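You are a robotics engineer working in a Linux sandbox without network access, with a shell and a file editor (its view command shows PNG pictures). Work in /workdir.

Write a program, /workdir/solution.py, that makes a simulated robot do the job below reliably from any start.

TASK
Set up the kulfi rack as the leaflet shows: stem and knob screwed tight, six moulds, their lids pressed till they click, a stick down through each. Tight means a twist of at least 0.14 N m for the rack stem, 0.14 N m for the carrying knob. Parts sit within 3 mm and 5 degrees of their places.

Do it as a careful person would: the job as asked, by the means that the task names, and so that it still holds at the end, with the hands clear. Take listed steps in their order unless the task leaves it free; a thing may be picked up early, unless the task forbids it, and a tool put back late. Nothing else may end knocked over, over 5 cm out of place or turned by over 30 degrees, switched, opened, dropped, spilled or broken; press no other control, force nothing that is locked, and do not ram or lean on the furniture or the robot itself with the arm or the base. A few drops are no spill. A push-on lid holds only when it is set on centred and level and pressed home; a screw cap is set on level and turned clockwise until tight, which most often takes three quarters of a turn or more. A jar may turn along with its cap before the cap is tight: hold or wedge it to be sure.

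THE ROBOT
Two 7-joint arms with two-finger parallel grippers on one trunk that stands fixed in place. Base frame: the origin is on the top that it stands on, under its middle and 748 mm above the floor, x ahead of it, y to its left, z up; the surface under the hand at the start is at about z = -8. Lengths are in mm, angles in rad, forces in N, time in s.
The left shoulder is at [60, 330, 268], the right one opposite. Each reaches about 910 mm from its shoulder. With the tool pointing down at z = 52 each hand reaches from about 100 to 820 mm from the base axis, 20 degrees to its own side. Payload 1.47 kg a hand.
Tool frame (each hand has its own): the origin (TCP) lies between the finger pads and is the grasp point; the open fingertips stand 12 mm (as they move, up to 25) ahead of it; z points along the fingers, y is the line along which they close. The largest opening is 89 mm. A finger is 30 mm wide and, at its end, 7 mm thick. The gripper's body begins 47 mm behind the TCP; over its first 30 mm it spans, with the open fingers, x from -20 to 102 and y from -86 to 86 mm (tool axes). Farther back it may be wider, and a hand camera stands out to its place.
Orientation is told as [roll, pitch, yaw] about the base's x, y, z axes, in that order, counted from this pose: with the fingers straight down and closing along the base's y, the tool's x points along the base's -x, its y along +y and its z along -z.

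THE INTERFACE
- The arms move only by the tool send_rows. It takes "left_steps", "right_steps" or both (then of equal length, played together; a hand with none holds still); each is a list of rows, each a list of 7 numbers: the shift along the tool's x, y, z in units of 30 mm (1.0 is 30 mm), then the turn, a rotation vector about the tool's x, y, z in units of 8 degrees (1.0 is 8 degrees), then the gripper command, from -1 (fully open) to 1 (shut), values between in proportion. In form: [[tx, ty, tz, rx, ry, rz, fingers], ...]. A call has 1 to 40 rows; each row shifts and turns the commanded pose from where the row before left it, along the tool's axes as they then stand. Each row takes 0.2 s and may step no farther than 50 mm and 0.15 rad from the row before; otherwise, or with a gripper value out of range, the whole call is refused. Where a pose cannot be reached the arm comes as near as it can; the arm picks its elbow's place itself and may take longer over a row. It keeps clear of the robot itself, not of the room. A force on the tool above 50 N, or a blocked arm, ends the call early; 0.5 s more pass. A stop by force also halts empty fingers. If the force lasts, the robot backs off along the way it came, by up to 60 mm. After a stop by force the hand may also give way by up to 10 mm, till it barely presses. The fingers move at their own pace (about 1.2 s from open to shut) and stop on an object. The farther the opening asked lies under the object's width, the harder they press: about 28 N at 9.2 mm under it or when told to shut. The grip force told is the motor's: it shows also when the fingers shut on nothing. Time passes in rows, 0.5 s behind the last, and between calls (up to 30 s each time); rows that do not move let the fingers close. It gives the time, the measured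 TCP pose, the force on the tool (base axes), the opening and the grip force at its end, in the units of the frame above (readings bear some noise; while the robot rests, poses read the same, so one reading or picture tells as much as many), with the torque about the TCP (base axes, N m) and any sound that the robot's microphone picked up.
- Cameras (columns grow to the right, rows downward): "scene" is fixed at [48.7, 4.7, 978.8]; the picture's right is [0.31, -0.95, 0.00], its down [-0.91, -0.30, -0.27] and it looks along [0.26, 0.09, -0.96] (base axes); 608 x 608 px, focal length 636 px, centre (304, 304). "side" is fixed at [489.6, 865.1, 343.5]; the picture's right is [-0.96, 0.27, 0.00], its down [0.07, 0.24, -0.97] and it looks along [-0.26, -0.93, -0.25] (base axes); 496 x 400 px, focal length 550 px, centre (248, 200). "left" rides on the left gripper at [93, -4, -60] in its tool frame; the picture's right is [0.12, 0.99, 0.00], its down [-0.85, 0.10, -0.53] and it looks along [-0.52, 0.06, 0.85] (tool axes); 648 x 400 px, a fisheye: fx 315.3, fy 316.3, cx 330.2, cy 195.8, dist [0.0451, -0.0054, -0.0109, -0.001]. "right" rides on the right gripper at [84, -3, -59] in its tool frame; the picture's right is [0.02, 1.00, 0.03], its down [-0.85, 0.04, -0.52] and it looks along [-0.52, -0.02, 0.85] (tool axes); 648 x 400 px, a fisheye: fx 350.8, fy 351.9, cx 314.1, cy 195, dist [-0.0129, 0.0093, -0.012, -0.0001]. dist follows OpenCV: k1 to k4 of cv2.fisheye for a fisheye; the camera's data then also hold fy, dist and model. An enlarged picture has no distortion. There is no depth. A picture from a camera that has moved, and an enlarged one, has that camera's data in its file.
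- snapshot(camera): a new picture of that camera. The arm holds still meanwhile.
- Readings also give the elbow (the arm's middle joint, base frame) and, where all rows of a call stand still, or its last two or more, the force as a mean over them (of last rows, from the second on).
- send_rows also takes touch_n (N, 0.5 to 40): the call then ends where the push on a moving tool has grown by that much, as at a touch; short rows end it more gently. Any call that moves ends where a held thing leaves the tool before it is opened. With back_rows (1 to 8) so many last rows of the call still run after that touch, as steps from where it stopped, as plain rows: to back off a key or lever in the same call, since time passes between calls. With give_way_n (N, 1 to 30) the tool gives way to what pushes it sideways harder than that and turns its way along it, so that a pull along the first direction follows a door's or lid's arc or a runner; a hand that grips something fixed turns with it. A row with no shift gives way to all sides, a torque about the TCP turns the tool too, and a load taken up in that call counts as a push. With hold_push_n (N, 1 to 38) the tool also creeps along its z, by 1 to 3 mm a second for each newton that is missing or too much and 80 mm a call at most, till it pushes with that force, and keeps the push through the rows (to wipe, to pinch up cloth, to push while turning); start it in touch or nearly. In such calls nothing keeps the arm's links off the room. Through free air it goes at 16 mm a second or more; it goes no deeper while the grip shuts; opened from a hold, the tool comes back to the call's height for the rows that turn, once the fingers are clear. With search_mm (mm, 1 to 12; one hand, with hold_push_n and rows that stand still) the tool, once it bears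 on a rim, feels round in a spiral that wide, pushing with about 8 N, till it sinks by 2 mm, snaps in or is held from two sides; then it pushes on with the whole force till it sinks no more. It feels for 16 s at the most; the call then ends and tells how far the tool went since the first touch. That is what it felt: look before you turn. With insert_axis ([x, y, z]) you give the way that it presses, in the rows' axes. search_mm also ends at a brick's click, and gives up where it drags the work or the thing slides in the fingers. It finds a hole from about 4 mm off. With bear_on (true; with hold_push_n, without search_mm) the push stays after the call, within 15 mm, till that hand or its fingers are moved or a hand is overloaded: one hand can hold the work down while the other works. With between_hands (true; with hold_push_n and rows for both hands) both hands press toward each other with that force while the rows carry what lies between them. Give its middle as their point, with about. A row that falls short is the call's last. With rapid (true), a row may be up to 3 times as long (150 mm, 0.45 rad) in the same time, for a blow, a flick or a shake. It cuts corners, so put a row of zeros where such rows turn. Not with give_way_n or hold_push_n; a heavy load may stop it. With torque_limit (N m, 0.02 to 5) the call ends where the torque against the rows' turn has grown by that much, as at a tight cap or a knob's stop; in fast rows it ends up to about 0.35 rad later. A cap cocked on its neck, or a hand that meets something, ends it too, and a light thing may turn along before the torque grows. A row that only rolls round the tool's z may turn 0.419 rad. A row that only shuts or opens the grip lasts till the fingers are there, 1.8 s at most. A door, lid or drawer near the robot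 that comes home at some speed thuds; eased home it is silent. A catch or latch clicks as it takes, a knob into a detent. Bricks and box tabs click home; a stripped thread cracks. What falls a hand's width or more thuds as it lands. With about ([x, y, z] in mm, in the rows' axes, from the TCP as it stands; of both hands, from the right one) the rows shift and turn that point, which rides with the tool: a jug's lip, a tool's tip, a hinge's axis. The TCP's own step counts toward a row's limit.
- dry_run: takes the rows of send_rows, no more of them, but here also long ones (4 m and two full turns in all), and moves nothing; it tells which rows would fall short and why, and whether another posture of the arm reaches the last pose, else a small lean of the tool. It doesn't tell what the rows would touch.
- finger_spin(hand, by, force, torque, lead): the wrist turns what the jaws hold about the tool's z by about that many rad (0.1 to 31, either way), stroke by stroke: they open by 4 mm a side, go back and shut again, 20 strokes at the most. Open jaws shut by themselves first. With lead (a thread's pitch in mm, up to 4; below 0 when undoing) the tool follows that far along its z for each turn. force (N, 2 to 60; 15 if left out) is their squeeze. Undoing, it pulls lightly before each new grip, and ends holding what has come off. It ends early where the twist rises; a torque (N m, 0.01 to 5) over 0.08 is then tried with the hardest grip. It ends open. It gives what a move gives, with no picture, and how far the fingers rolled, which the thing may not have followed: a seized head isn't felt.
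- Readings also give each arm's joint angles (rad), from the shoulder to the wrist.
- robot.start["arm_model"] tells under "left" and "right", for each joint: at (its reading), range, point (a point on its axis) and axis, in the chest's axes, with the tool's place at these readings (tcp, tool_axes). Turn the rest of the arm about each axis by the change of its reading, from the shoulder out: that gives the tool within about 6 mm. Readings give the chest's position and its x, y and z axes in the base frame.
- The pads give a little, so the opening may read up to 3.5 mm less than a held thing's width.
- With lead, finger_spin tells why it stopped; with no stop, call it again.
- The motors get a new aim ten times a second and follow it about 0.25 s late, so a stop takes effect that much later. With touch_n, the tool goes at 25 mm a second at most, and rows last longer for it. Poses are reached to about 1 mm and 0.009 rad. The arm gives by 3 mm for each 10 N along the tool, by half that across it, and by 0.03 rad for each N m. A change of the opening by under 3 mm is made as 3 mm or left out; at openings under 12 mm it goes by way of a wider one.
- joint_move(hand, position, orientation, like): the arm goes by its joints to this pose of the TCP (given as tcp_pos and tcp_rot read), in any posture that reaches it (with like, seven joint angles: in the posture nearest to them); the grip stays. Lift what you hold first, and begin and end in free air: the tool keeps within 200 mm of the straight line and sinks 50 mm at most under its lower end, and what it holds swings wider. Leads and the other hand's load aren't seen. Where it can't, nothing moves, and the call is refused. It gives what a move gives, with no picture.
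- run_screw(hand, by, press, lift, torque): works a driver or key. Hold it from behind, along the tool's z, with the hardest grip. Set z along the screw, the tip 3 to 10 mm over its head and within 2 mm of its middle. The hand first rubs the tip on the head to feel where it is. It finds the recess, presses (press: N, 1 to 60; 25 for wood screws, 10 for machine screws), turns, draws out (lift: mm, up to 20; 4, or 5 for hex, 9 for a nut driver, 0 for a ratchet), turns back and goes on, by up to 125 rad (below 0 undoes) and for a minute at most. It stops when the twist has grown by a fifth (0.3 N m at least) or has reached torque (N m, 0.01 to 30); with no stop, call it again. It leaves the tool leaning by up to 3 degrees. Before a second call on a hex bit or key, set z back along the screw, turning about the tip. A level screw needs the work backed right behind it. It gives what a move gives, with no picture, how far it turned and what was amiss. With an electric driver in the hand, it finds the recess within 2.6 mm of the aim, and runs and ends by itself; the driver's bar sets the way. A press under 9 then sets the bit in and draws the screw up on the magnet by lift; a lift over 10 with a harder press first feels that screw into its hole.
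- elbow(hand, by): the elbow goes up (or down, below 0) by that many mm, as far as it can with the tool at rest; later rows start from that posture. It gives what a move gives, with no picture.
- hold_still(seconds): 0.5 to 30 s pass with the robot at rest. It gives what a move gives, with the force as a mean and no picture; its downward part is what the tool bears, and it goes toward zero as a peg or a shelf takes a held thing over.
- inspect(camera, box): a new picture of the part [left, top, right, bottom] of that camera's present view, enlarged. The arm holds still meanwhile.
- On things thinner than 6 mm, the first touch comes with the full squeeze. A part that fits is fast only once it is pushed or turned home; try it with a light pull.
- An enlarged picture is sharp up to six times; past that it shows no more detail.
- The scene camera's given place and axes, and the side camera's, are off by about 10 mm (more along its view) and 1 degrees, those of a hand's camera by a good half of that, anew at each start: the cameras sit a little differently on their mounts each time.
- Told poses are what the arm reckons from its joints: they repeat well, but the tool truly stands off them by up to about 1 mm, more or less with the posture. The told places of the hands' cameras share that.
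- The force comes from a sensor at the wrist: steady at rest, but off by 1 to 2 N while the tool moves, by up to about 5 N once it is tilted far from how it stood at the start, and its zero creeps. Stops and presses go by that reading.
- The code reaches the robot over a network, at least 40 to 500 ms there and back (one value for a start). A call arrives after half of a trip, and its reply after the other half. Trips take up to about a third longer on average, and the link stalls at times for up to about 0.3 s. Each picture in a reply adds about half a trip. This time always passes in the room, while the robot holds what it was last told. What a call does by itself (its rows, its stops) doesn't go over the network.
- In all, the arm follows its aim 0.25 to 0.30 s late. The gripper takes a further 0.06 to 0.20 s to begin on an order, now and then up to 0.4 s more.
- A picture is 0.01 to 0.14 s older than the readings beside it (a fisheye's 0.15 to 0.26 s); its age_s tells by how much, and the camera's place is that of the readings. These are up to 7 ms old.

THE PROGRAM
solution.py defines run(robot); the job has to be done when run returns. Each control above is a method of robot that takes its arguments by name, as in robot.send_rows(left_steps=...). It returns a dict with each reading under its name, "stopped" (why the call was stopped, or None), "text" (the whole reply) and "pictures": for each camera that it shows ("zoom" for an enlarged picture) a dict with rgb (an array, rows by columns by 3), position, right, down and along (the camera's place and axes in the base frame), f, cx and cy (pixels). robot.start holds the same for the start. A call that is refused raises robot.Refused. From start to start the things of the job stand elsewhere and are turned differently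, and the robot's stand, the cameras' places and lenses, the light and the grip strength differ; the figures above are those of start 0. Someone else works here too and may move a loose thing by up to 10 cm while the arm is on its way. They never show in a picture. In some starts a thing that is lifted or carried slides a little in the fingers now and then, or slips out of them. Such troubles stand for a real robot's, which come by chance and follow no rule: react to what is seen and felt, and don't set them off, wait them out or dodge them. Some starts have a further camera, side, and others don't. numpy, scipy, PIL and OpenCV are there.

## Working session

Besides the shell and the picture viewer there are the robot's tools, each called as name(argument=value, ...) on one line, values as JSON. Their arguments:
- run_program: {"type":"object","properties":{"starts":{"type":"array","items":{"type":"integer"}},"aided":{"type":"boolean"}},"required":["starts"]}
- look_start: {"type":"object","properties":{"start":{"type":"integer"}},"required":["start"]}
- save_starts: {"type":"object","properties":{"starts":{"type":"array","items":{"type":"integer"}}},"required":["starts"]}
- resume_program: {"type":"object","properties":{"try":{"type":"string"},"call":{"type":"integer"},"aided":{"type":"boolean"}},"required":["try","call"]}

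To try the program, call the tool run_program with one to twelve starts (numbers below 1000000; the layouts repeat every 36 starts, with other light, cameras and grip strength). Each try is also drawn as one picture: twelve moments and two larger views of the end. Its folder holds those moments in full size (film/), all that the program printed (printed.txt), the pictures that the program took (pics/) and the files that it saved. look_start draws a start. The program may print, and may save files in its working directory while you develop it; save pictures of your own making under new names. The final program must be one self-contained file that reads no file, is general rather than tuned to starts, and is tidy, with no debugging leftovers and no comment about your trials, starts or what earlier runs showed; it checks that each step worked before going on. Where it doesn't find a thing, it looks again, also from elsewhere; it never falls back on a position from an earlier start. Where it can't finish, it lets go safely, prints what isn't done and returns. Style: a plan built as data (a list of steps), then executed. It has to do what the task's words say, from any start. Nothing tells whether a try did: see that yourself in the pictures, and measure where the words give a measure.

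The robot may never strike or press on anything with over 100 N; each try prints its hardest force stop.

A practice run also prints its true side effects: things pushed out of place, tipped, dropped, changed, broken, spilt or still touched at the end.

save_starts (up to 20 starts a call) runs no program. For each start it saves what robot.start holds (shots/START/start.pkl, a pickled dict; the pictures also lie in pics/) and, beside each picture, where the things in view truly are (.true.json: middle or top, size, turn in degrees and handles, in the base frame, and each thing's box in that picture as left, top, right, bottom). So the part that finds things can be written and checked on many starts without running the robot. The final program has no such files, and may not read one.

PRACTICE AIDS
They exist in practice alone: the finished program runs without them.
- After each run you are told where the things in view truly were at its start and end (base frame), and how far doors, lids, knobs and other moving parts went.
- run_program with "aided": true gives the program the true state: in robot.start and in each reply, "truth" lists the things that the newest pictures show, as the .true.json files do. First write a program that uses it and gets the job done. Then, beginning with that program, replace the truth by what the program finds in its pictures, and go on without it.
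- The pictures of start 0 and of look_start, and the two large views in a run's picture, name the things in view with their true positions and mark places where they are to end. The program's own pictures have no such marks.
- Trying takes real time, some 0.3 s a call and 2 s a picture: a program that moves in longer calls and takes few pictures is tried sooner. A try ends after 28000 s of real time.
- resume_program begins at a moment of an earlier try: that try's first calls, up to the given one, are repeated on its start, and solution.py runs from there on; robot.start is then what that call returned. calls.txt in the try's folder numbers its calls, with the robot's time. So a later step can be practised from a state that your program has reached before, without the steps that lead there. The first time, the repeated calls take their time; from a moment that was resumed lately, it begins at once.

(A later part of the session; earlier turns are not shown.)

```bash
cd /workdir && ls -la . src w && wc -l src/*.py && cat src/a_geom.py src/b_view.py
```

```text
.:
total 88
drwxr-xr-x  9 agent agent  4096 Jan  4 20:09 .
drwxr-xr-x 22 root  root   4096 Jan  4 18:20 ..
drwxr-xr-x  2 agent agent  4096 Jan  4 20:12 __pycache__
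drwxr-xr-x  2 agent agent  4096 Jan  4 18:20 pics
drwxr-xr-x 14 agent agent  4096 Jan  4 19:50 runs
drwxr-xr-x 41 agent agent  4096 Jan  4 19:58 shots
-rw-r--r--  1 agent agent 50810 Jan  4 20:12 solution.py
drwxr-xr-x  2 agent agent  4096 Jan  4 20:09 src
drwxr-xr-x  3 agent agent  4096 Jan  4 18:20 start0
drwxr-xr-x  2 agent agent  4096 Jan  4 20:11 w

src:
total 76
drwxr-xr-x 2 agent agent  4096 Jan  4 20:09 .
drwxr-xr-x 9 agent agent  4096 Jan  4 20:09 ..
-rw-r--r-- 1 agent agent  1709 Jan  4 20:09 a_geom.py
-rw-r--r-- 1 agent agent  8789 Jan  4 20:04 b_view.py
-rw-r--r-- 1 agent agent  6734 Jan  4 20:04 c_shapes.py
-rw-r--r-- 1 agent agent  7161 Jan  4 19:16 d_arm.py
-rw-r--r-- 1 agent agent  5422 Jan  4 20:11 e_hand.py
-rw-r--r-- 1 agent agent 11734 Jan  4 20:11 f_world.py
-rw-r--r-- 1 agent agent  4587 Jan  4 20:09 g_find.py
-rw-r--r-- 1 agent agent  2296 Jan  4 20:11 h_scout.py
-rw-r--r-- 1 agent agent   366 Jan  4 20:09 z_run.py

w:
total 22372
drwxr-xr-x 2 agent agent    4096 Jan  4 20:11 .
drwxr-xr-x 9 agent agent    4096 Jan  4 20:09 ..
-rw-r--r-- 1 agent agent   48798 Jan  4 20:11 _all.py
-rw-r--r-- 1 agent agent    1581 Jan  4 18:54 armfit.py
-rw-r--r-- 1 agent agent    3799 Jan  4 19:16 base.py
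-rwxr-xr-x 1 agent agent     252 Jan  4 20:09 build.sh
-rw-r--r-- 1 agent agent     634 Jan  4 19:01 cal.pkl
-rw-r--r-- 1 agent agent     668 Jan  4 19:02 cal2.pkl
-rw-r--r-- 1 agent agent     668 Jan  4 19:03 cal3.pkl
-rw-r--r-- 1 agent agent     961 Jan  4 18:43 cam.py
-rw-r--r-- 1 agent agent     728 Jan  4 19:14 dev.py
-rw-r--r-- 1 agent agent    2012 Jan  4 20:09 devtail.py
-rw-r--r-- 1 agent agent    1553 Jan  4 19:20 e1.py
-rw-r--r-- 1 agent agent     970 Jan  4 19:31 e2.py
-rw-r--r-- 1 agent agent    1947 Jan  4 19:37 e3.py
-rw-r--r-- 1 agent agent    2378 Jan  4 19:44 e4.py
-rw-r--r-- 1 agent agent    2942 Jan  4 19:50 e5.py
-rw-r--r-- 1 agent agent    1371 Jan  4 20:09 fake.py
-rw-r--r-- 1 agent agent    1004 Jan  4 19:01 hough.py
-rw-r--r-- 1 agent agent    1247 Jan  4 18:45 kin.py
-rwxr-xr-x 1 agent agent     167 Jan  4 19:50 log.sh
-rw-r--r-- 1 agent agent 3325937 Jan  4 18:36 m0.png
-rw-r--r-- 1 agent agent 3459454 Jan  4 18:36 m1.png
-rw-r--r-- 1 agent agent 3359525 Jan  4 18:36 m2.png
-rw-r--r-- 1 agent agent 3275202 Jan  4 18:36 m3.png
-rw-r--r-- 1 agent agent 3497061 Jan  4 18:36 m4.png
-rw-r--r-- 1 agent agent 3276864 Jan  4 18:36 m5.png
-rw-r--r-- 1 agent agent    1126 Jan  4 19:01 meas.py
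-rw-r--r-- 1 agent agent    1187 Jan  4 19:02 meas2.py
-rw-r--r-- 1 agent agent    1905 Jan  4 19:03 meas3.py
-rwxr-xr-x 1 agent agent     142 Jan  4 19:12 mk.sh
-rw-r--r-- 1 agent agent     875 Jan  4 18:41 mont.py
-rw-r--r-- 1 agent agent    1364 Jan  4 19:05 room.py
-rw-r--r-- 1 agent agent    1376 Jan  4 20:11 t.py
-rw-r--r-- 1 agent agent     391 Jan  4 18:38 truth.py
-rw-r--r-- 1 agent agent 1178336 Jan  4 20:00 v.png
-rw-r--r-- 1 agent agent 1358863 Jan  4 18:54 v2.png
   77 src/a_geom.py
  173 src/b_view.py
  162 src/c_shapes.py
  134 src/d_arm.py
  137 src/e_hand.py
  232 src/f_world.py
   95 src/g_find.py
   50 src/h_scout.py
   13 src/z_run.py
 1073 total
import itertools
from dataclasses import dataclass, field
from functools import partial

import cv2
import numpy as np
from scipy.spatial.transform import Rotation

# ---------------------------------------------------------------- geometry

EX, EY, EZ = np.eye(3)
TOOL_ZERO = np.diag([-1.0, 1.0, -1.0])
HANDS = ("left", "right")


def norm(v):
    return np.linalg.norm(v, axis=-1)


def unit(v):
    v = np.asarray(v, float)
    return v / np.maximum(norm(v), 1e-9)[..., None]


def wrap(angle):
    return (angle + np.pi) % (2 * np.pi) - np.pi


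def heading(angle):
    """Level unit vector(s) at an angle from x."""
    return np.stack([np.cos(angle), np.sin(angle), np.zeros_like(angle)], -1)


def angle_between(a, b):
    return float(np.arccos(np.clip(unit(a) @ unit(b), -1, 1)))


def frame(axes=np.eye(3), origin=(0, 0, 0)):
    pose = np.eye(4)
    pose[:3, :3], pose[:3, 3] = axes, origin
    return pose


def shift(vector):
    return frame(origin=vector)


def turn(rotvec):
    return frame(cv2.Rodrigues(np.array(rotvec, float))[0])


def nudge(x):
    """Pose from three shifts and a rotation vector."""
    return shift(x[:3]) @ turn(x[3:6])


def rotvec(pose):
    return Rotation.from_matrix(pose[..., :3, :3]).as_rotvec()


def inverse(pose):
    return np.linalg.inv(pose)


def carry(pose, points):
    return np.asarray(points, float) @ pose[:3, :3].T + pose[:3, 3]


def along(axis, origin):
    """The least turned frame whose z runs along an axis."""
    hinge = np.cross(EZ, axis)
    hinge = unit(hinge) if norm(hinge) > 1e-9 else EX
    return shift(origin) @ turn(hinge * angle_between(EZ, axis))


def sized(pose, scale):
    return pose @ np.diag([scale, scale, scale, 1.0])


# ---------------------------------------------------------------- pictures

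class View:
    """A picture with its lens, its place in the base frame and the fingers that stand in it."""

    def __init__(self, picture, correction=np.eye(4), fingers=()):
        axes = np.array([picture["right"], picture["down"], picture["along"]], float).T
        self.told = frame(Rotation.from_matrix(axes).as_matrix(), picture["position"])
        self.pose, self.fingers = self.told @ correction, list(fingers)
        self.rgb = np.asarray(picture["rgb"], np.float32)
        self.size = np.array(self.rgb.shape[1::-1])
        self.focal = np.array([picture["f"], picture.get("fy", picture["f"])], float)
        self.centre = np.array([picture["cx"], picture["cy"]], float) - 0.5
        self.fisheye = picture.get("model") == "fisheye"
        self.dist = np.array(picture.get("dist", np.zeros(4)), float)
        self.smooth = cv2.GaussianBlur(self.rgb, (0, 0), 1.0)

    @property
    def eye(self):
        return self.pose[:3, 3]

    def lens(self, local):
        """Pixels of points given in the camera's own frame."""
        if self.fisheye:
            radius = np.maximum(norm(local[..., :2]), 1e-9)
            angle = np.arctan2(radius, local[..., 2])
            bend = np.polyval([*self.dist[::-1], 1.0], np.minimum(angle, 1.3) ** 2)
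            flat = local[..., :2] * (angle * bend / radius)[..., None]
        else:
            flat = local[..., :2] / np.maximum(local[..., 2:], 1e-3)
        return self.centre + self.focal * flat

    def project(self, points):
        return self.lens(carry(inverse(self.pose), points))

    def rays(self, pixels):
        flat = (np.asarray(pixels, float) - self.centre) / self.focal
        depth = np.ones(flat.shape[:-1])
        if self.fisheye:
            angle = bent = np.maximum(norm(flat), 1e-9)
            for _ in range(6):
                angle = bent / np.polyval([*self.dist[::-1], 1.0], angle ** 2)
            depth = bent / np.tan(angle)
        return unit(np.concatenate([flat, depth[..., None]], -1)) @ self.pose[:3, :3].T

    def at_height(self, pixels, z):
        rays = self.rays(pixels)
        return self.eye + rays * ((z - self.eye[2]) / rays[..., 2])[..., None]

    def shows(self, pixels, border=4):
        return np.all((pixels >= border) & (pixels < self.size - border), -1)

    def sample(self, pixels, image=None):
        """Colours at an array of pixels shaped (rows, columns, 2)."""
        image = self.smooth if image is None else image
        pixels = np.clip(pixels, -50, 5000).astype(np.float32)
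        return cv2.remap(image, pixels, None, cv2.INTER_LINEAR, borderMode=cv2.BORDER_REPLICATE)

    def from_above(self, centre, span):
        """The picture as if the camera looked straight down, with a pixel to the mm at the centre's height."""
        steps = np.arange(-span, span + 1.0)
        pixels = self.project(centre + steps[:, None] * EX - steps[:, None, None] * EY)
        x, y, z = self.eye - centre
        return View({"rgb": self.sample(pixels, self.rgb) * self.shows(pixels, 0)[..., None],
                     "position": self.eye, "right": EX, "down": -EY, "along": -EZ,
                     "f": z, "cx": span + 0.5 + x, "cy": span + 0.5 - y})


def edge_field(image, blur, floor=2.5):
    """Edge direction at each pixel as a doubled angle, fading out where edges are weak."""
    gx = cv2.Sobel(image, cv2.CV_32F, 1, 0, scale=1 / 8)
    gy = cv2.Sobel(image, cv2.CV_32F, 0, 1, scale=1 / 8)
    xx, yy, xy = (gx * gx).mean(2), (gy * gy).mean(2), (gx * gy).mean(2)
    energy = xx + yy
    level = cv2.dilate(energy, np.ones((3, 3))) + floor ** 2
    return cv2.GaussianBlur(np.dstack([xx - yy, 2 * xy]) / level[..., None], (0, 0), blur)


def doubled(normals):
    return np.stack([normals[..., 0] ** 2 - normals[..., 1] ** 2, 2 * normals[..., 0] * normals[..., 1]], -1)


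def trace(view, local, points, tangents):
    """Pixels and unit normals of model edges; local takes the model into the camera's frame."""
    pixels = view.lens(carry(local, points))
    way = unit(view.lens(carry(local, points + 0.1 * tangents)) - pixels)
    return pixels, np.stack([-way[..., 1], way[..., 0]], -1)


def slide_scores(edges, pixels, normals, reach):
    """How well an outline lies on an edge field, for each shift of up to reach pixels."""
    low = np.floor(pixels.min(0)).astype(int)
    spot = np.round(pixels - low).astype(int)
    stamp = np.zeros((*(spot.max(0) + 1)[::-1], 2), np.float32)
    np.add.at(stamp, (spot[:, 1], spot[:, 0]), doubled(normals) / len(spot))
    window = cv2.warpAffine(edges, np.float32([[1, 0, reach - low[0]], [0, 1, reach - low[1]]]),
                            (stamp.shape[1] + 2 * reach, stamp.shape[0] + 2 * reach))
    return cv2.matchTemplate(window, stamp, cv2.TM_CCORR)


def best_slide(edges, pixels, normals, reach):
    return np.array(cv2.minMaxLoc(slide_scores(edges, pixels, normals, reach))[3]) - reach


def nearest_edges(view, pixels, normals, reach):
    """For each outline point, the offset along its normal to the likeliest edge, and a weight."""
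    half = int(np.ceil(reach)) + 2
    steps = np.arange(-half, half + 1.0)
    line = pixels[:, None] + steps[:, None] * normals[:, None]
    side = 1.5 * np.stack([normals[:, 1], -normals[:, 0]], -1)[:, None]
    before, middle, after = (view.sample(line + k * side) for k in (-1, 0, 1))
    mean = (before + middle + after) / 3
    across = norm(mean[:, 2:] - mean[:, :-2]) / 2
    askew = norm(after - before)[:, 2:-2] / 3
    left, peak, right = across[:, :-2], across[:, 1:-1], across[:, 2:]
    offsets = steps[2:-2] + np.clip(0.5 * (right - left) / np.maximum(2 * peak - left - right, 1e-6), -0.5, 0.5)
    is_edge = (peak >= left) & (peak > right) & (peak > 2.0) & (askew < 0.5 * peak)
    merit = is_edge * np.sqrt(peak) * np.exp(-2 * (offsets / reach) ** 2)
    pick = np.arange(len(pixels)), merit.argmax(1)
    return offsets[pick], is_edge[pick] * peak[pick] / (peak[pick] + 4.0)


def fit_edges(sights, spread, slide=0.0, reaches=(2.5, 1.8, 1.2, 0.8, 0.6, 0.6)):
    """Fit parameters so that model edges lie on picture edges.

    A sight is (view, outline, local): outline(eye) gives the model's visible edge points and tangents,
    local(x) takes the model into the camera's frame. spread is each parameter's expected size, slide how
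    far (mm) each outline is first searched for. Gives x and, per sight, the share of edges that were met.
    """
    spread = np.asarray(spread, float)
    x = np.zeros(len(spread))
    shares = [0.0] * len(sights)
    for reach in ((None,) if slide else ()) + tuple(reaches):
        matches = []
        for index, (view, outline, local) in enumerate(sights):
            pose = local(x)
            points, tangents = outline(inverse(pose)[:3, 3])
            pixels, normals = trace(view, pose, points, tangents)
            seen = view.shows(pixels)
            if seen.sum() < max(12, 0.25 * len(seen)):
                shares[index] = 0.0
                continue
            points, pixels, normals = points[seen], pixels[seen], normals[seen]
            per_mm = view.focal[0] / norm(carry(pose, points.mean(0)))
            if reach is None:
                edges = edge_field(view.smooth, max(1.0, 0.5 * per_mm))
                offsets = normals @ best_slide(edges, pixels, normals, int(slide * per_mm) + 1)
                weights, tolerance = np.ones(len(points)), 3.0 * slide * per_mm
            else:
                offsets, weights = nearest_edges(view, pixels, normals, max(2.0, reach * per_mm))
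                tolerance = max(0.5, 0.3 * reach * per_mm)
                shares[index] = float(np.mean((weights > 0) & (np.abs(offsets) < max(0.8, 0.35 * per_mm))))
            matches.append((view, local, points, pixels + offsets[:, None] * normals, normals, weights,
                            np.full(len(points), tolerance)))
        if not matches:
            break

        def misses(values):
            return np.concatenate([np.sum((view.lens(carry(local(values), points)) - goals) * normals, 1)
                                   for view, local, points, goals, normals, _, _ in matches])

        weights, tolerance = (np.concatenate([match[k] for match in matches]) for k in (5, 6))
        miss = misses(x)
        slopes = np.array([(misses(x + 1e-3 * step) - miss) / 1e-3 for step in np.diag(spread)]).T
        change = np.zeros(len(x))
        for _ in range(6):
            trust = weights / (1 + ((miss + slopes @ change) / tolerance) ** 2) / 9.0
            change = -np.linalg.solve(slopes.T @ (slopes * trust[:, None]) + np.eye(len(x)),
                                      slopes.T @ (miss * trust) + x / spread)
        x = x + change * spread
    return x, shares
```

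```bash
cd /workdir && cat src/c_shapes.py src/d_arm.py
```

```text
# ---------------------------------------------------------------- the kit
# Sizes are in mm for a kit of scale 1; the scale is measured on the rack.

class Solid:
    """A box, or a cylinder about its z, given by its middle and half sizes."""

    def __init__(self, pose, half, cylinder=False):
        self.middle, self.into = pose[:3, 3], inverse(pose)
        self.half, self.cylinder = np.array(half, float), cylinder

    def distance(self, points):
        local = np.abs(carry(self.into, points))
        if self.cylinder:
            gap = np.stack([norm(local[..., :2]), local[..., 2]], -1) - self.half[1:]
        else:
            gap = local - self.half
        return norm(np.maximum(gap, 0)) + np.minimum(gap.max(-1), 0)


def post(pose, radius, low, high):
    return Solid(pose @ shift(EZ * (low + high) / 2), (radius, radius, (high - low) / 2), cylinder=True)


def box(pose, low, high):
    return Solid(pose @ shift(np.add(low, high) / 2), np.subtract(high, low) / 2)


def circle(radius, z):
    angles = np.linspace(0, 2 * np.pi, int(np.clip(2.5 * radius, 24, 120)), endpoint=False)
    return radius * heading(angles) + z * EZ, heading(angles + np.pi / 2)


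def line(begin, end, spacing=3.0):
    count = max(2, int(norm(np.subtract(end, begin)) / spacing))
    return np.linspace(begin, end, 2 * count + 1)[1::2], np.tile(unit(np.subtract(end, begin)), (count, 1))


def joined(curves):
    return tuple(np.concatenate(column) for column in zip(*curves))


SIGHT_STEPS = np.array([1, 2, 4, 7, 11, 16, 22, 30, 40, 52, 66, 82, 100, 125, 155])[:, None, None]


@dataclass(frozen=True)
class Shape:
    """A round part, told by (radius, height) pairs above its foot."""
    profile: tuple      # its outside, from foot to top
    marks: tuple        # circles within its end faces
    bulk: tuple         # (radius, low, high) of cylinders that contain it
    grip_height: float
    grip_width: float
    grip_depth: float   # how far the fingertips reach past the gripped place

    @property
    def height(self):
        return self.profile[-1][1]

    @property
    def radius(self):
        return max(radius for radius, _ in self.profile)

    def hides(self, points, eye):
        probes = points + SIGHT_STEPS * unit(eye - points)
        radii, heights = np.array(self.profile).T
        return (norm(probes[..., :2]) < np.interp(probes[..., 2], heights, radii, 0, 0) - 0.05).any(0)

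    def outline(self, eye):
        curves = [circle(*corner) for corner in self.profile]
        for (r0, z0), (r1, z1) in zip(self.profile, self.profile[1:]):
            if z1 - z0 < 5:
                continue
            graze = (r0 + (r1 - r0) * (eye[2] - z0) / (z1 - z0)) / max(norm(eye[:2]), 1e-6)
            for side in (-1, 1) if abs(graze) < 1 else ():
                out = heading(np.arctan2(eye[1], eye[0]) + side * np.arccos(graze))
                curves.append(line(r0 * out + z0 * EZ, r1 * out + z1 * EZ))
        points, tangents = joined(curves)
        seen = ~self.hides(points, eye)
        facing = [circle(r, z) for r, z in self.marks if (eye[2] > z + 10 if z > self.height / 2 else eye[2] < -10)]
        return joined([(points[seen], tangents[seen])] + facing)

    def solids(self, pose, scale):
        return [post(pose, *(scale * np.array(piece))) for piece in self.bulk]

    def hull(self):
        return np.concatenate([circle(radius, z)[0][::4] for radius, low, high in self.bulk
                               for z in np.linspace(low, high, int((high - low) / 25) + 2)])


SHAPES = {
    "stem": Shape(((9, 0), (9, 85), (13.1, 85.1), (13.1, 100), (3, 100.1), (3, 111), (2, 112)), (),
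                  ((9, 0, 85), (13, 85, 100), (3, 100, 112)), 92.5, 26, 12),
    "knob": Shape(((12, 0), (12, 16), (18, 16.1), (18, 28), (13, 33)), (),
                  ((12, 0, 16), (18, 16, 33)), 22, 36, 10),
    "mould": Shape(((16.5, 0), (22.5, 70), (22.5, 80)), ((20.1, 80),),
                   ((19.5, 0, 36), (22.5, 36, 80)), 75, 45, 12),
    "lid": Shape(((17, 0), (19.4, 6.9), (23.5, 7), (23.5, 16), (22.5, 17)), ((5, 17), (2.9, 14), (2.9, 0)),
                 ((19.4, 0, 7), (23.5, 7, 17)), 12, 47, 4.5),
    "stick": Shape(((1.3, 0), (2.3, 3), (2.3, 127), (1.3, 130)), (),
                   ((2.5, 0, 130),), 119, 4.6, 11),
}
SEATS = [turn(EZ * k * np.pi / 3) @ shift((64, 0, 0)) for k in range(6)]
PLATE_RADIUS, PLATE_TOP = 90, 5
RING_OUTER, RING_INNER, RING_TOP = 24, 21.3, 43
HUB = Shape(((11, 5), (11, 50), (3, 50.1), (3, 63), (2, 64)), (), ((11, 0, 50), (3, 50, 64)), 45, 22, 0)
FOOT_HEIGHT = {"stem": 50, "knob": 150, "mould": 5, "lid": 78, "stick": 8}
MAT_THICKNESS = 8


@dataclass(eq=False)
class Part:
    """A loose part; its pose is that of its foot, with z along its axis."""
    kind: str
    pose: np.ndarray

    @property
    def shape(self):
        return SHAPES[self.kind]

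    @property
    def tilt(self):
        return angle_between(self.pose[:3, 2], EZ)


@dataclass(eq=False)
class Rack:
    """The rack and the (kind, seat) pairs that are fitted to it; stem and knob have no seat."""
    pose: np.ndarray
    scale: float
    fitted: list = field(default_factory=list)

    @staticmethod
    def place(kind, seat):
        return (np.eye(4) if seat is None else SEATS[seat]) @ shift(EZ * FOOT_HEIGHT[kind])

    def goal(self, kind, seat):
        """Where a part's foot belongs, in the base frame."""
        place = self.place(kind, seat)
        return self.pose @ frame(place[:3, :3], place[:3, 3] * self.scale)

    def outline(self, eye):
        members = [(HUB, np.eye(4))] + [(SHAPES[kind], self.place(kind, seat))
                                        for kind, seat in self.fitted if kind != "stick"]
        pieces = [(np.eye(4), circle(PLATE_RADIUS, PLATE_TOP))]
        pieces += [(seat, circle(radius, RING_TOP)) for seat in SEATS for radius in (RING_OUTER, RING_INNER)]
        pieces += [(place, shape.outline(carry(inverse(place), eye))) for shape, place in members]
        points, tangents, owners = joined([(carry(place, p), t @ place[:3, :3].T, np.full(len(p), id(place)))
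                                           for place, (p, t) in pieces])
        seen = np.ones(len(points), bool)
        for shape, place in members:
            others, into = seen & (owners != id(place)), inverse(place)
            seen[others] = ~shape.hides(carry(into, points[others]), carry(into, eye))
        return points[seen], tangents[seen]

    def solids(self):
        solids = [post(self.pose, PLATE_RADIUS * self.scale, 0, RING_TOP * self.scale)]
        solids += HUB.solids(self.pose, self.scale)
        for kind, seat in self.fitted:
            solids += SHAPES[kind].solids(self.goal(kind, seat), self.scale)
        return solids


# ---------------------------------------------------------------- arms

FULL_OPENING = 89.0
# Balls that cover an arm with its joints at zero: link, then x, y (inward), z from the shoulder, and radius.
ARM_BALLS = np.array([
    (1, 0, 0, -95, 52), (1, 0, 65, -50, 48), (1, 0, 75, 0, 52), (2, 0, 0, 0, 52), (2, 0, 0, 70, 52),
    (2, 0, 0, 140, 54), (3, 0, 0, 190, 52), (3, 25, -60, 240, 52), (3, 52, -80, 293, 56), (4, 52, 0, 293, 52),
    (4, -25, 0, 380, 52), (4, -25, 0, 450, 50), (5, -25, 0, 495, 46), (5, -25, -55, 535, 36),
    (5, -25, -80, 580, 36), (5, -25, -70, 635, 50), (6, -25, 0, 635, 48), (6, -101, 0, 630, 46),
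    (6, -101, 0, 690, 42), (6, -101, 0, 740, 40)], float)


def fingertip(opening):
    """How far the fingertips stand ahead of the TCP; the fingers swing on parallel links."""
    return np.sqrt(55.0 ** 2 - (opening / 2 - 9) ** 2) - 30


def hand_balls(opening, camera):
    """Balls (x, y, z, radius) in the tool frame that cover the gripper and its camera."""
    half, tip = opening / 2, fingertip(opening)
    finger = [(x, half + 3.5, tip - back, 4) for x in (-12, -6, 0, 6, 12) for back in (3.5, 10, 17, 24, 32)]
    finger += [(x, half + 10, tip - back, 5) for x in (-4, 4) for back in (14, 22, 30)]
    finger += [(x, half + out, tip - back, radius) for x in (-6, 6)
               for out, back, radius in ((7, 38, 9), (14, 49, 11), (27, 61, 11))]
    finger += [(0, 0.6 * half + 45, tip - 70 - 0.2 * half, 16), (0, 0.3 * half + 42, -74 - 0.4 * half, 14),
               (0, 28, -72, 28), (0, 24, -100, 32), (0, 16, -130, 36), (-13, 38, -58, 14), (13, 38, -58, 14)]
    finger += [(-50, 7, z, 12) for z in (-88, -99, -110)]
    body = [(0, 0, -70, 28), (0, 0, -100, 34), (0, 0, -135, 38), (*(camera + (7, 0, -12)), 21)]
    body += [(*(share * (camera + (0, 0, -25)) + (1 - share) * np.array([35, 0, -120])), 10)
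             for share in (0.2, 0.45, 0.7)]
    return np.vstack([finger, np.array(finger) * (1, -1, 1, 1), body])


class Arm:
    """Kinematics of one arm; all methods take many postures at once."""

    def __init__(self, start, hand):
        model = start["arm_model"][hand]
        chest = frame(np.array(start["chest axes"]).T, start["chest position"])
        self.side = 1 if hand == "right" else -1
        self.told_at = np.array(model["at"])
        self.low, self.high = np.array(model["range"]).T
        self.points = carry(chest, model["point"])
        self.axes = unit(np.array(model["axis"]) @ chest[:3, :3].T)
        self.shoulder = self.points[0]
        self.told_tool = chest @ frame(np.array(model["tool_axes"]).T, model["tcp"])
        self.twists = np.zeros((7, 4, 4))
        for twist, axis, point in zip(self.twists, self.axes, self.points):
            twist[:3, :3], twist[:3, 3] = np.cross(np.eye(3), axis), np.cross(point, axis)
        self.ball_links, self.ball_radii = ARM_BALLS[:, 0].astype(int), ARM_BALLS[:, 4]
        upright = np.c_[self.shoulder + ARM_BALLS[:, 1:4] * (1, self.side, 1), np.ones(len(ARM_BALLS))]
        self.ball_places = inverse(self.links(np.zeros(7))[self.ball_links - 1]) @ upright[..., None]

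    def links(self, q):
        angle = (q - self.told_at)[..., None, None]
        links = np.eye(4) + np.sin(angle) * self.twists + (1 - np.cos(angle)) * (self.twists @ self.twists)
        for k in range(1, 7):
            links[..., k, :, :] = links[..., k - 1, :, :] @ links[..., k, :, :]
        return links

    def tool(self, q):
        return self.links(q)[..., 6, :, :] @ self.told_tool

    def balls(self, q):
        return (self.links(q)[..., self.ball_links - 1, :, :] @ self.ball_places)[..., :3, 0]

    def leeway(self, q):
        """The least angle that is left to any joint."""
        return np.minimum(q - self.low, self.high - q).min(-1)

    def solve(self, goals, q, rounds):
        """Least-motion inverse kinematics from postures q; gives the postures and which of them arrived."""
        q = np.array(q, float)
        for _ in range(rounds):
            links = self.links(q)
            tool = links[:, 6] @ self.told_tool
            error = np.c_[(goals[:, :3, 3] - tool[:, :3, 3]) / 400,
                          0.5 * np.cross(tool[:, :3, :3], goals[:, :3, :3], axis=1).sum(2)]
            axes = (links[..., :3, :3] @ self.axes[..., None])[..., 0]
            points = (links[..., :3, :3] @ self.points[..., None])[..., 0] + links[..., :3, 3]
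            slopes = np.concatenate([np.cross(axes, tool[:, None, :3, 3] - points) / 400, axes], 2)
            damping = (1e-5 + 0.05 * norm(error) ** 2)[:, None, None] * np.eye(6)
            step = (slopes @ np.linalg.solve(slopes.transpose(0, 2, 1) @ slopes + damping, error[..., None]))[..., 0]
            q += step / np.maximum(1, np.abs(step).max(1, keepdims=True) / 0.5)
        offset = inverse(goals) @ self.tool(q)
        return q, (norm(offset[:, :3, 3]) < 1) & (np.trace(offset, axis1=1, axis2=2) > 3.999)

    def postures(self, goals, styles):
        """For each goal pose and each (elbow swing, forearm roll) style, a posture and whether it arrives."""
        goals = np.repeat(goals, len(styles), 0)
        swing, roll = np.tile(styles, (len(goals) // len(styles), 1)).T
        wrist = goals[:, :3, 3] - 250 * goals[:, :3, 2] - self.shoulder
        q = np.zeros((len(goals), 7))
        q[:, 0] = self.side * np.arctan2(wrist[:, 1], wrist[:, 0]) - swing
        q[:, 1] = np.interp(norm(wrist[:, :2]), (100, 400, 700), (-0.9, -0.3, 0.9))
        q[:, 2], q[:, 4], q[:, 5] = swing, roll, 1.1 * np.cos(roll)
        q[:, 3] = np.interp(norm(wrist), (150, 700), (2.8, 1.0))
        spin = inverse(self.tool(q)) @ goals
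        q[:, 6] = self.side * np.arctan2(spin[:, 1, 0] - spin[:, 0, 1], spin[:, 0, 0] + spin[:, 1, 1])
        q, arrived = self.solve(goals, q, 14)
        return np.where(np.arange(7) == 3, q, wrap(q)), arrived


def between(begin, end, shares):
    """Poses along the straight way from one pose to another."""
    poses = np.tile(begin, (len(shares), 1, 1))
    poses[:, :3, :3] @= Rotation.from_rotvec(np.outer(shares, rotvec(inverse(begin) @ end))).as_matrix()
    poses[:, :3, 3] += np.outer(shares, end[:3, 3] - begin[:3, 3])
    return poses


def gap_to_solids(centres, radii, solids, enough=60.0):
    """The least gap between each set of balls and the solids, up to enough."""
    gaps = np.full(centres.shape[:-2], enough)
    middles = centres.mean(-2)
    spans = (norm(centres - middles[..., None, :]) + radii).max(-1)
    for solid in solids:
        near = solid.distance(middles) - spans < gaps
        if near.any():
            gaps[near] = np.minimum(gaps[near], (solid.distance(centres[near]) - radii).min(-1))
    return gaps


def gap_to_balls(centres, radii, others, other_radii):
    squares = ((centres ** 2).sum(-1)[..., None] + (others ** 2).sum(-1)[..., None, :]
               - 2 * centres @ np.swapaxes(others, -1, -2))
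    return (np.sqrt(np.maximum(squares, 0)) - radii[:, None] - other_radii).min((-1, -2))


def placed(poses, balls):
    """The centres of tool-frame balls at each of the poses."""
    return np.swapaxes(poses[..., :3, :3] @ balls[:, :3].T + poses[..., :3, 3:], -1, -2)
```

```bash
cd /workdir && cat src/e_hand.py src/f_world.py
```

```text
# ---------------------------------------------------------------- hands

ROW_SHIFT, ROW_TURN = 30.0, np.radians(8)


class Trouble(Exception):
    """Something didn't go as planned."""


class NoWay(Trouble):
    """A move can't be made."""


class Link:
    """The robot's controls and its newest readings."""

    def __init__(self, robot):
        self.robot, self.readings = robot, robot.start

    def call(self, control, **arguments):
        plain = {name: np.asarray(value).tolist() for name, value in arguments.items()}
        try:
            reply = getattr(self.robot, control)(**plain)
        except self.robot.Refused as refusal:
            raise NoWay(f"{control} was refused: {refusal}") from None
        if "left_tcp_pos" in reply:
            self.readings = reply
        return reply

    def snapshot(self, camera):
        return self.call("snapshot", camera=camera)["pictures"][camera]

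    def enlarge(self, camera, size, pixels):
        """An enlarged picture of the square round some pixels."""
        middle = np.clip((pixels.min(0) + pixels.max(0)) / 2, 0, size)
        half = max(np.ptp(pixels, axis=0).max() / 2, size.max() / 12)
        corners = np.clip([middle - half, middle + half], 0, size)
        return self.call("inspect", camera=camera, box=corners.ravel().astype(int))["pictures"]["zoom"]


class Hand:
    """An arm with its gripper and camera."""

    def __init__(self, link, name):
        self.link, self.name, self.arm = link, name, Arm(link.readings, name)
        self.wide = View(link.readings["pictures"][name])
        self.mount = inverse(self.pose) @ self.wide.told
        self.correction = np.eye(4)
        self.opening = self.width
        self.parked = self.joints
        self.held = None    # a Part whose pose is in the tool's frame

    def reading(self, key):
        return np.array(self.link.readings[f"{self.name}_{key}"], float)

    @property
    def pose(self):
        axes = Rotation.from_euler("xyz", self.reading("tcp_rot")).as_matrix() @ TOOL_ZERO
        return frame(axes, self.reading("tcp_pos"))

    @property
    def joints(self):
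        return self.reading("joint angles")

    @property
    def width(self):
        return float(np.clip(self.reading("width"), 0, FULL_OPENING))

    @property
    def camera(self):
        return self.mount @ self.correction

    def balls(self, *openings):
        return np.unique(np.vstack([hand_balls(opening, self.mount[:3, 3]) for opening in openings]), axis=0)

    def fingers(self):
        """The fingers as solids, for telling what they hide."""
        half, tip = self.width / 2, fingertip(self.width)
        return [box(self.pose @ turn(EZ * side), (-15, half, tip - back), (15, half + out, tip - front))
                for side in (0, np.pi) for out, back, front in ((8, 40, 0), (14, 40, 10), (38, 90, 40))]

    def send(self, steps, **options):
        """Play steps of (shift in mm, rotation vector in rad) in the tool's axes."""
        rows = np.c_[np.array(steps) / np.repeat([ROW_SHIFT, ROW_TURN], 3),
                     np.full(len(steps), 1 - 2 * self.opening / FULL_OPENING)]
        return self.link.call("send_rows", **{f"{self.name}_steps": rows}, **options)

    def steps_to(self, goal, stride):
        offset = inverse(self.pose) @ goal
        count = int(np.clip(np.ceil(max(norm(offset[:3, 3]) / stride, norm(rotvec(offset)) / 0.12)), 1, 40))
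        poses = between(self.pose, goal, np.linspace(0, 1, count + 1))
        steps = inverse(poses[:-1]) @ poses[1:]
        return np.c_[steps[:, :3, 3], rotvec(steps)]

    def short_of(self, goal):
        return float(norm(goal[:3, 3] - self.pose[:3, 3]))

    def move(self, goal, tolerance=3.0, stride=40.0):
        """Go straight through free air."""
        for _ in range(3):
            stopped = self.send(self.steps_to(goal, stride))["stopped"]
            if stopped:
                raise Trouble(stopped)
            if self.short_of(goal) < tolerance:
                return
        if self.short_of(goal) > tolerance + 2:
            raise NoWay("the arm fell short")

    def feel(self, goal, force, stride=4.0):
        """Go straight and slowly, till the goal or a touch of that force."""
        return self.send(self.steps_to(goal, stride), touch_n=force)

    def swing(self, pose, joints):
        """Go by the joints."""
        angles = Rotation.from_matrix(pose[:3, :3] @ TOOL_ZERO).as_euler("xyz")
        reply = self.link.call("joint_move", hand=self.name, position=pose[:3, 3], orientation=angles, like=joints)
        if reply["stopped"]:
            raise Trouble(reply["stopped"])

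    def grip(self, opening):
        opening = min(opening, FULL_OPENING)
        if abs(opening - self.opening) > 1:
            self.opening = opening
            self.send(np.zeros((1, 6)))

    def settle(self):
        self.link.call("hold_still", seconds=0.5)

    def look(self, points=None, border=0.0):
        """A picture from the resting hand, enlarged round the points if any are given."""
        if points is None:
            return View(self.link.snapshot(self.name), self.correction, self.fingers())
        local = carry(inverse(self.pose @ self.camera), points)
        pixels = self.wide.lens(np.vstack([local - (border, border, 0), local + (border, border, 0)]))
        return View(self.link.enlarge(self.name, self.wide.size, pixels), self.correction, self.fingers())


# ---------------------------------------------------------------- the room

SHOULDERS = (shift((60, 330, 0)), shift((60, -330, 0)))
ROBOT_BODY = [post(np.eye(4), 57, -20, 55), post(np.eye(4), 45, 55, 85), post(np.eye(4), 22, 85, 1400),
              box(np.eye(4), (-95, -28, 78), (72, 28, 115)),
              *(box(foot, (-81, -81, -20), (81, 81, 0)) for foot in SHOULDERS),
              *(post(foot, radius, 0, top) for foot in SHOULDERS for radius, top in ((66, 11), (52, 150)))]


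class World:
    """What is known of the table. The mat's pose is the middle of its top, with x away from the robot."""

    def __init__(self, mat, mat_half):
        self.mat, self.mat_half = mat, mat_half
        self.rack = None
        self.loose = []
        self.blocks = []
        self.surveyed = False

    @property
    def scale(self):
        return self.rack.scale

    def inside_mat(self, points):
        """How far points lie within the mat's edge; below zero off the mat."""
        return (self.mat_half - np.abs(carry(inverse(self.mat), points)[..., :2])).min(-1)

    def ground(self, points):
        return self.mat[2, 3] - MAT_THICKNESS * (self.inside_mat(points) < 0)

    def floor(self):
        return [box(self.mat, (*-self.mat_half, -50), (*self.mat_half, 0)),
                box(self.mat, (-2000, -2000, -500), (2000, 2000, -MAT_THICKNESS))]

    def fixtures(self):
        """The robot's body, the two walls and the leaflet, which leans back behind the mat."""
        leaflet = self.mat @ shift((192, 0, -MAT_THICKNESS)) @ turn(EY * np.radians(25))
        return ROBOT_BODY + [box(self.mat, (-2000, -1200, -500), (2000, -610, 2000)),
                             box(self.mat, (400, -2000, -500), (1000, 2000, 2000)),
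                             box(leaflet, (0, -230, -80), (150, 235, 315))]

    def things(self, *without):
        """The kit as solids; till it has been surveyed, all the space in which it may stand."""
        if not self.surveyed:
            return [box(self.mat, (x, -2000, -50), (2000, 2000, top)) for x, top in ((-2000, 95), (50, 150))]
        solids = [] if any(self.rack is thing for thing in without) else self.rack.solids()
        return solids + [solid for part in self.loose + self.blocks if part not in without
                         for solid in part.shape.solids(part.pose, self.scale)]


# ---------------------------------------------------------------- getting about

STYLES = np.array([(0, 0), (0.7, 0), (-0.7, 0), (1.4, 0), (-1.4, 0), (0, np.pi)])
SPINS = np.array([turn(EZ * angle) for angle in np.linspace(0, 2 * np.pi, 36, endpoint=False)])
LIFTS = np.arange(0, 281, 35)
TRAVEL_GAP = 20.0


@dataclass
class Station:
    """A tool pose that a hand can reach in a straight line from a hover, and its posture at the hover."""
    hand: Hand
    choice: int
    pose: np.ndarray
    hover: np.ndarray
    joints: np.ndarray
    merit: float


def best(stations):
    return max(filter(None, stations), key=lambda station: station.merit, default=None)


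class Pilot:
    """Chooses postures and ways that keep clear of everything. One hand works while the other is parked."""

    def __init__(self, hands, world):
        self.hands, self.world = hands, world
        self.working = None
        self.shunned = []
        self.dice = np.random.default_rng(0)

    def other(self, hand):
        return self.hands[hand is self.hands[0]]

    def loaded_balls(self, hand):
        """The hand's balls as it is now, with what it holds."""
        if hand.held is None:
            return hand.balls(hand.width)
        hull = carry(sized(hand.held.pose, self.world.scale), hand.held.shape.hull())
        return np.vstack([hand.balls(hand.width), np.c_[hull, np.ones(len(hull))]])

    def arm_gaps(self, hand, q, balls):
        """For each posture, the least gap of the arm to the room and of arm and hand to the robot itself."""
        world, arm, other = self.world, hand.arm, self.other(hand)
        own, radii, links = arm.balls(q), arm.ball_radii, arm.ball_links
        room = gap_to_solids(own[:, 4:], radii[4:], world.floor() + world.fixtures() + world.things())
        moving, sizes = np.hstack([own, placed(arm.tool(q), balls)]), np.r_[radii, balls[:, 3]]
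        outer = np.r_[links >= 6, np.ones(len(balls), bool)]
        itself = gap_to_balls(moving[:, outer], sizes[outer], own[:, links <= 2], radii[links <= 2])
        far = other.balls(FULL_OPENING)
        far_centres = np.vstack([other.arm.balls(other.parked), placed(other.arm.tool(other.parked), far)])
        across = gap_to_balls(moving, sizes, far_centres, np.r_[radii, far[:, 3]]) - 30
        return np.minimum.reduce([room, itself, across])

    def gaps(self, hand, q):
        world, balls = self.world, self.loaded_balls(hand)
        solids = world.floor() + world.fixtures() + world.things()
        return np.minimum(self.arm_gaps(hand, q, balls),
                          gap_to_solids(placed(hand.arm.tool(q), balls), balls[:, 3], solids))

    def station(self, hand, poses, rise, balls, things, bonus=0.0, least_gap=1.0):
        """The best of some tool poses for a hand, each to be reached from a hover that lies off it by rise."""
        world, arm = self.world, hand.arm
        way = np.linspace(0, 1, int(norm(rise) / 15) + 2)[:, None, None, None] * rise
        centres = placed(poses, balls)
        gaps = gap_to_solids(centres + way, balls[:, 3], world.fixtures() + things, least_gap + 8).min(0)
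        fits = (gaps > least_gap) & (gap_to_solids(centres, balls[:, 3], world.floor()) > 0)
        choices = np.flatnonzero(fits & (norm(poses[:, :3, 3] - arm.shoulder) < 900))
        if not len(choices):
            return None
        low, arrived = arm.postures(poses[choices], STYLES)
        good = arrived & (arm.leeway(low) > 0.08)
        low, choices = low[good], np.repeat(choices, len(STYLES))[good]
        if not len(choices):
            return None
        high, arrived = arm.solve(shift(rise) @ poses[choices], low, 6)
        bulky = balls[balls[:, 3] > 10]
        room = np.minimum(self.arm_gaps(hand, low, bulky), self.arm_gaps(hand, high, bulky))
        leeway = np.minimum(arm.leeway(low), arm.leeway(high))
        merit = ((gaps + bonus)[choices] + 0.15 * room + 8 * np.minimum(leeway, 0.4)
                 - norm((high - hand.joints) * (2, 1, 1, 1, 1, 1, 0.6)) - 3 * (hand is not self.working)
                 - 0.7 * np.abs(high[:, 2]) - 6 * np.maximum(np.abs(high[:, 0]) - 1.7, 0))
        for posture in self.shunned:
            merit -= 10 * np.exp(-(norm(high - posture) / 0.6) ** 2)
        good = arrived & (room > 5) & (leeway > 0.08) & (np.abs(high - low).max(1) < 0.9)
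        if not good.any():
            return None
        k = np.where(good, merit, -np.inf).argmax()
        return Station(hand, choices[k], poses[choices[k]], shift(rise) @ poses[choices[k]], high[k], merit[k])

    def passable(self, hand, begin, end):
        """Whether the way by the joints is clear; near its ends it may be as close as they are."""
        q = np.linspace(begin, end, int(norm((end - begin) * (20, 20, 14, 14, 12, 12, 5))) + 6)
        places = hand.arm.tool(q)[:, :3, 3]
        if (norm(places - np.linspace(places[0], places[-1], len(q))).max() > 170
                or places[:, 2].min() < min(places[0, 2], places[-1, 2]) - 35):
            return False
        gaps = self.gaps(hand, q)
        near_ends = [gaps[k] - 1.5 + 0.1 * norm(places - places[k]) for k in (0, -1)]
        return bool(np.all(gaps > np.minimum(TRAVEL_GAP, np.minimum(*near_ends))))

    def ladder(self, hand, q):
        """The postures straight above one, as far up as the way is free."""
        rungs = [q]
        for lift in LIFTS[1:]:
            found, arrived = hand.arm.solve((shift(EZ * lift) @ hand.arm.tool(q))[None], rungs[-1:], 4)
            if not arrived[0] or hand.arm.leeway(found[0]) < min(0.06, hand.arm.leeway(q) - 0.01):
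                break
            rungs.append(found[0])
        gaps = self.gaps(hand, np.array(rungs))
        return rungs[:np.cumprod(gaps > min(gaps[0] - 1, 2)).sum()]

    def routes(self, hand, goal):
        """Ways to a posture, the short ones first: up, by the joints, perhaps over other postures, and down."""
        ups, downs = self.ladder(hand, hand.joints), self.ladder(hand, goal)
        for i, j in sorted(itertools.product(range(len(ups)), range(len(downs))),
                           key=lambda pair: sum(pair) + 3 * np.count_nonzero(pair)):
            yield i, j, [ups[i], downs[j]]
        for spread in np.linspace(0.2, 0.9, 250):
            i, j = self.dice.integers(len(ups)), self.dice.integers(len(downs))
            stops = np.linspace(ups[i], downs[j], self.dice.integers(3, 5))[1:-1]
            stops += spread * self.dice.normal(size=stops.shape) * (1, 0.7, 0.7, 0.7, 0.7, 0.7, 1)
            if hand.arm.leeway(stops).min() > 0.1 and self.gaps(hand, stops).min() > TRAVEL_GAP:
                yield i, j, [ups[i], *stops, downs[j]]

    def travel(self, hand, pose, joints):
        for up, down, route in self.routes(hand, joints):
            if all(self.passable(hand, *leg) for leg in zip(route, route[1:])):
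                if up:
                    hand.move(shift(EZ * LIFTS[up]) @ hand.pose)
                for stop in route[1:-1]:
                    hand.swing(hand.arm.tool(stop), stop)
                hand.swing(shift(EZ * LIFTS[down]) @ pose, route[-1])
                if down:
                    hand.move(pose)
                return
        raise NoWay("no clear way was found")

    def park(self):
        hand = self.working
        if hand is not None:
            self.travel(hand, hand.arm.tool(hand.parked), hand.parked)
        self.working = None

    def go(self, choose):
        """Take a hand to the hover of the station that choose gives, after parking the other hand."""
        for _ in range(5):
            station = choose()
            if station is None:
                return None
            if station.hand is not self.working:
                self.park()
            self.working = station.hand
            try:
                self.travel(station.hand, station.hover, station.joints)
                return station
            except NoWay:
                self.shunned.append(station.joints)
        return None

    def choose_parking(self, hand):
        """Move a hand off to its own end of the mat, where it will wait from now on."""
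        poses = np.concatenate([self.world.mat @ shift((x, -hand.arm.side * y, 360)) @ SPINS[::3] @ frame(TOOL_ZERO)
                                for x in (-40, 60, 160) for y in (420, 470, 520)])
        aside = np.abs(carry(inverse(self.world.mat), poses[:, :3, 3])[:, 1])
        station = self.station(hand, poses, 0 * EZ, hand.balls(FULL_OPENING), self.world.things(), 0.04 * aside, 35)
        if station is None:
            raise Trouble("no place to park was found")
        self.travel(hand, station.pose, station.joints)
        hand.parked = hand.joints

    def lookout(self, hand, target, distance, slants, bearing=None):
        """A station from which a hand's camera faces a target, if it can at the first slant and from that bearing."""
        camera = frame(np.array([EY, EX, -EZ]).T * (-1, -1, 1), EZ * distance)
        poses = np.concatenate([shift(target) @ SPINS @ turn(EY * slant) @ camera for slant in slants])
        wish = np.zeros(len(SPINS)) if bearing is None else 12 * SPINS[:, :3, 0] @ heading(bearing)
        bonus = np.concatenate([wish - 4 * k for k in range(len(slants))])
        return self.station(hand, poses @ inverse(hand.camera), 0 * EZ, self.loaded_balls(hand),
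                            self.world.things(), bonus, 12)
```

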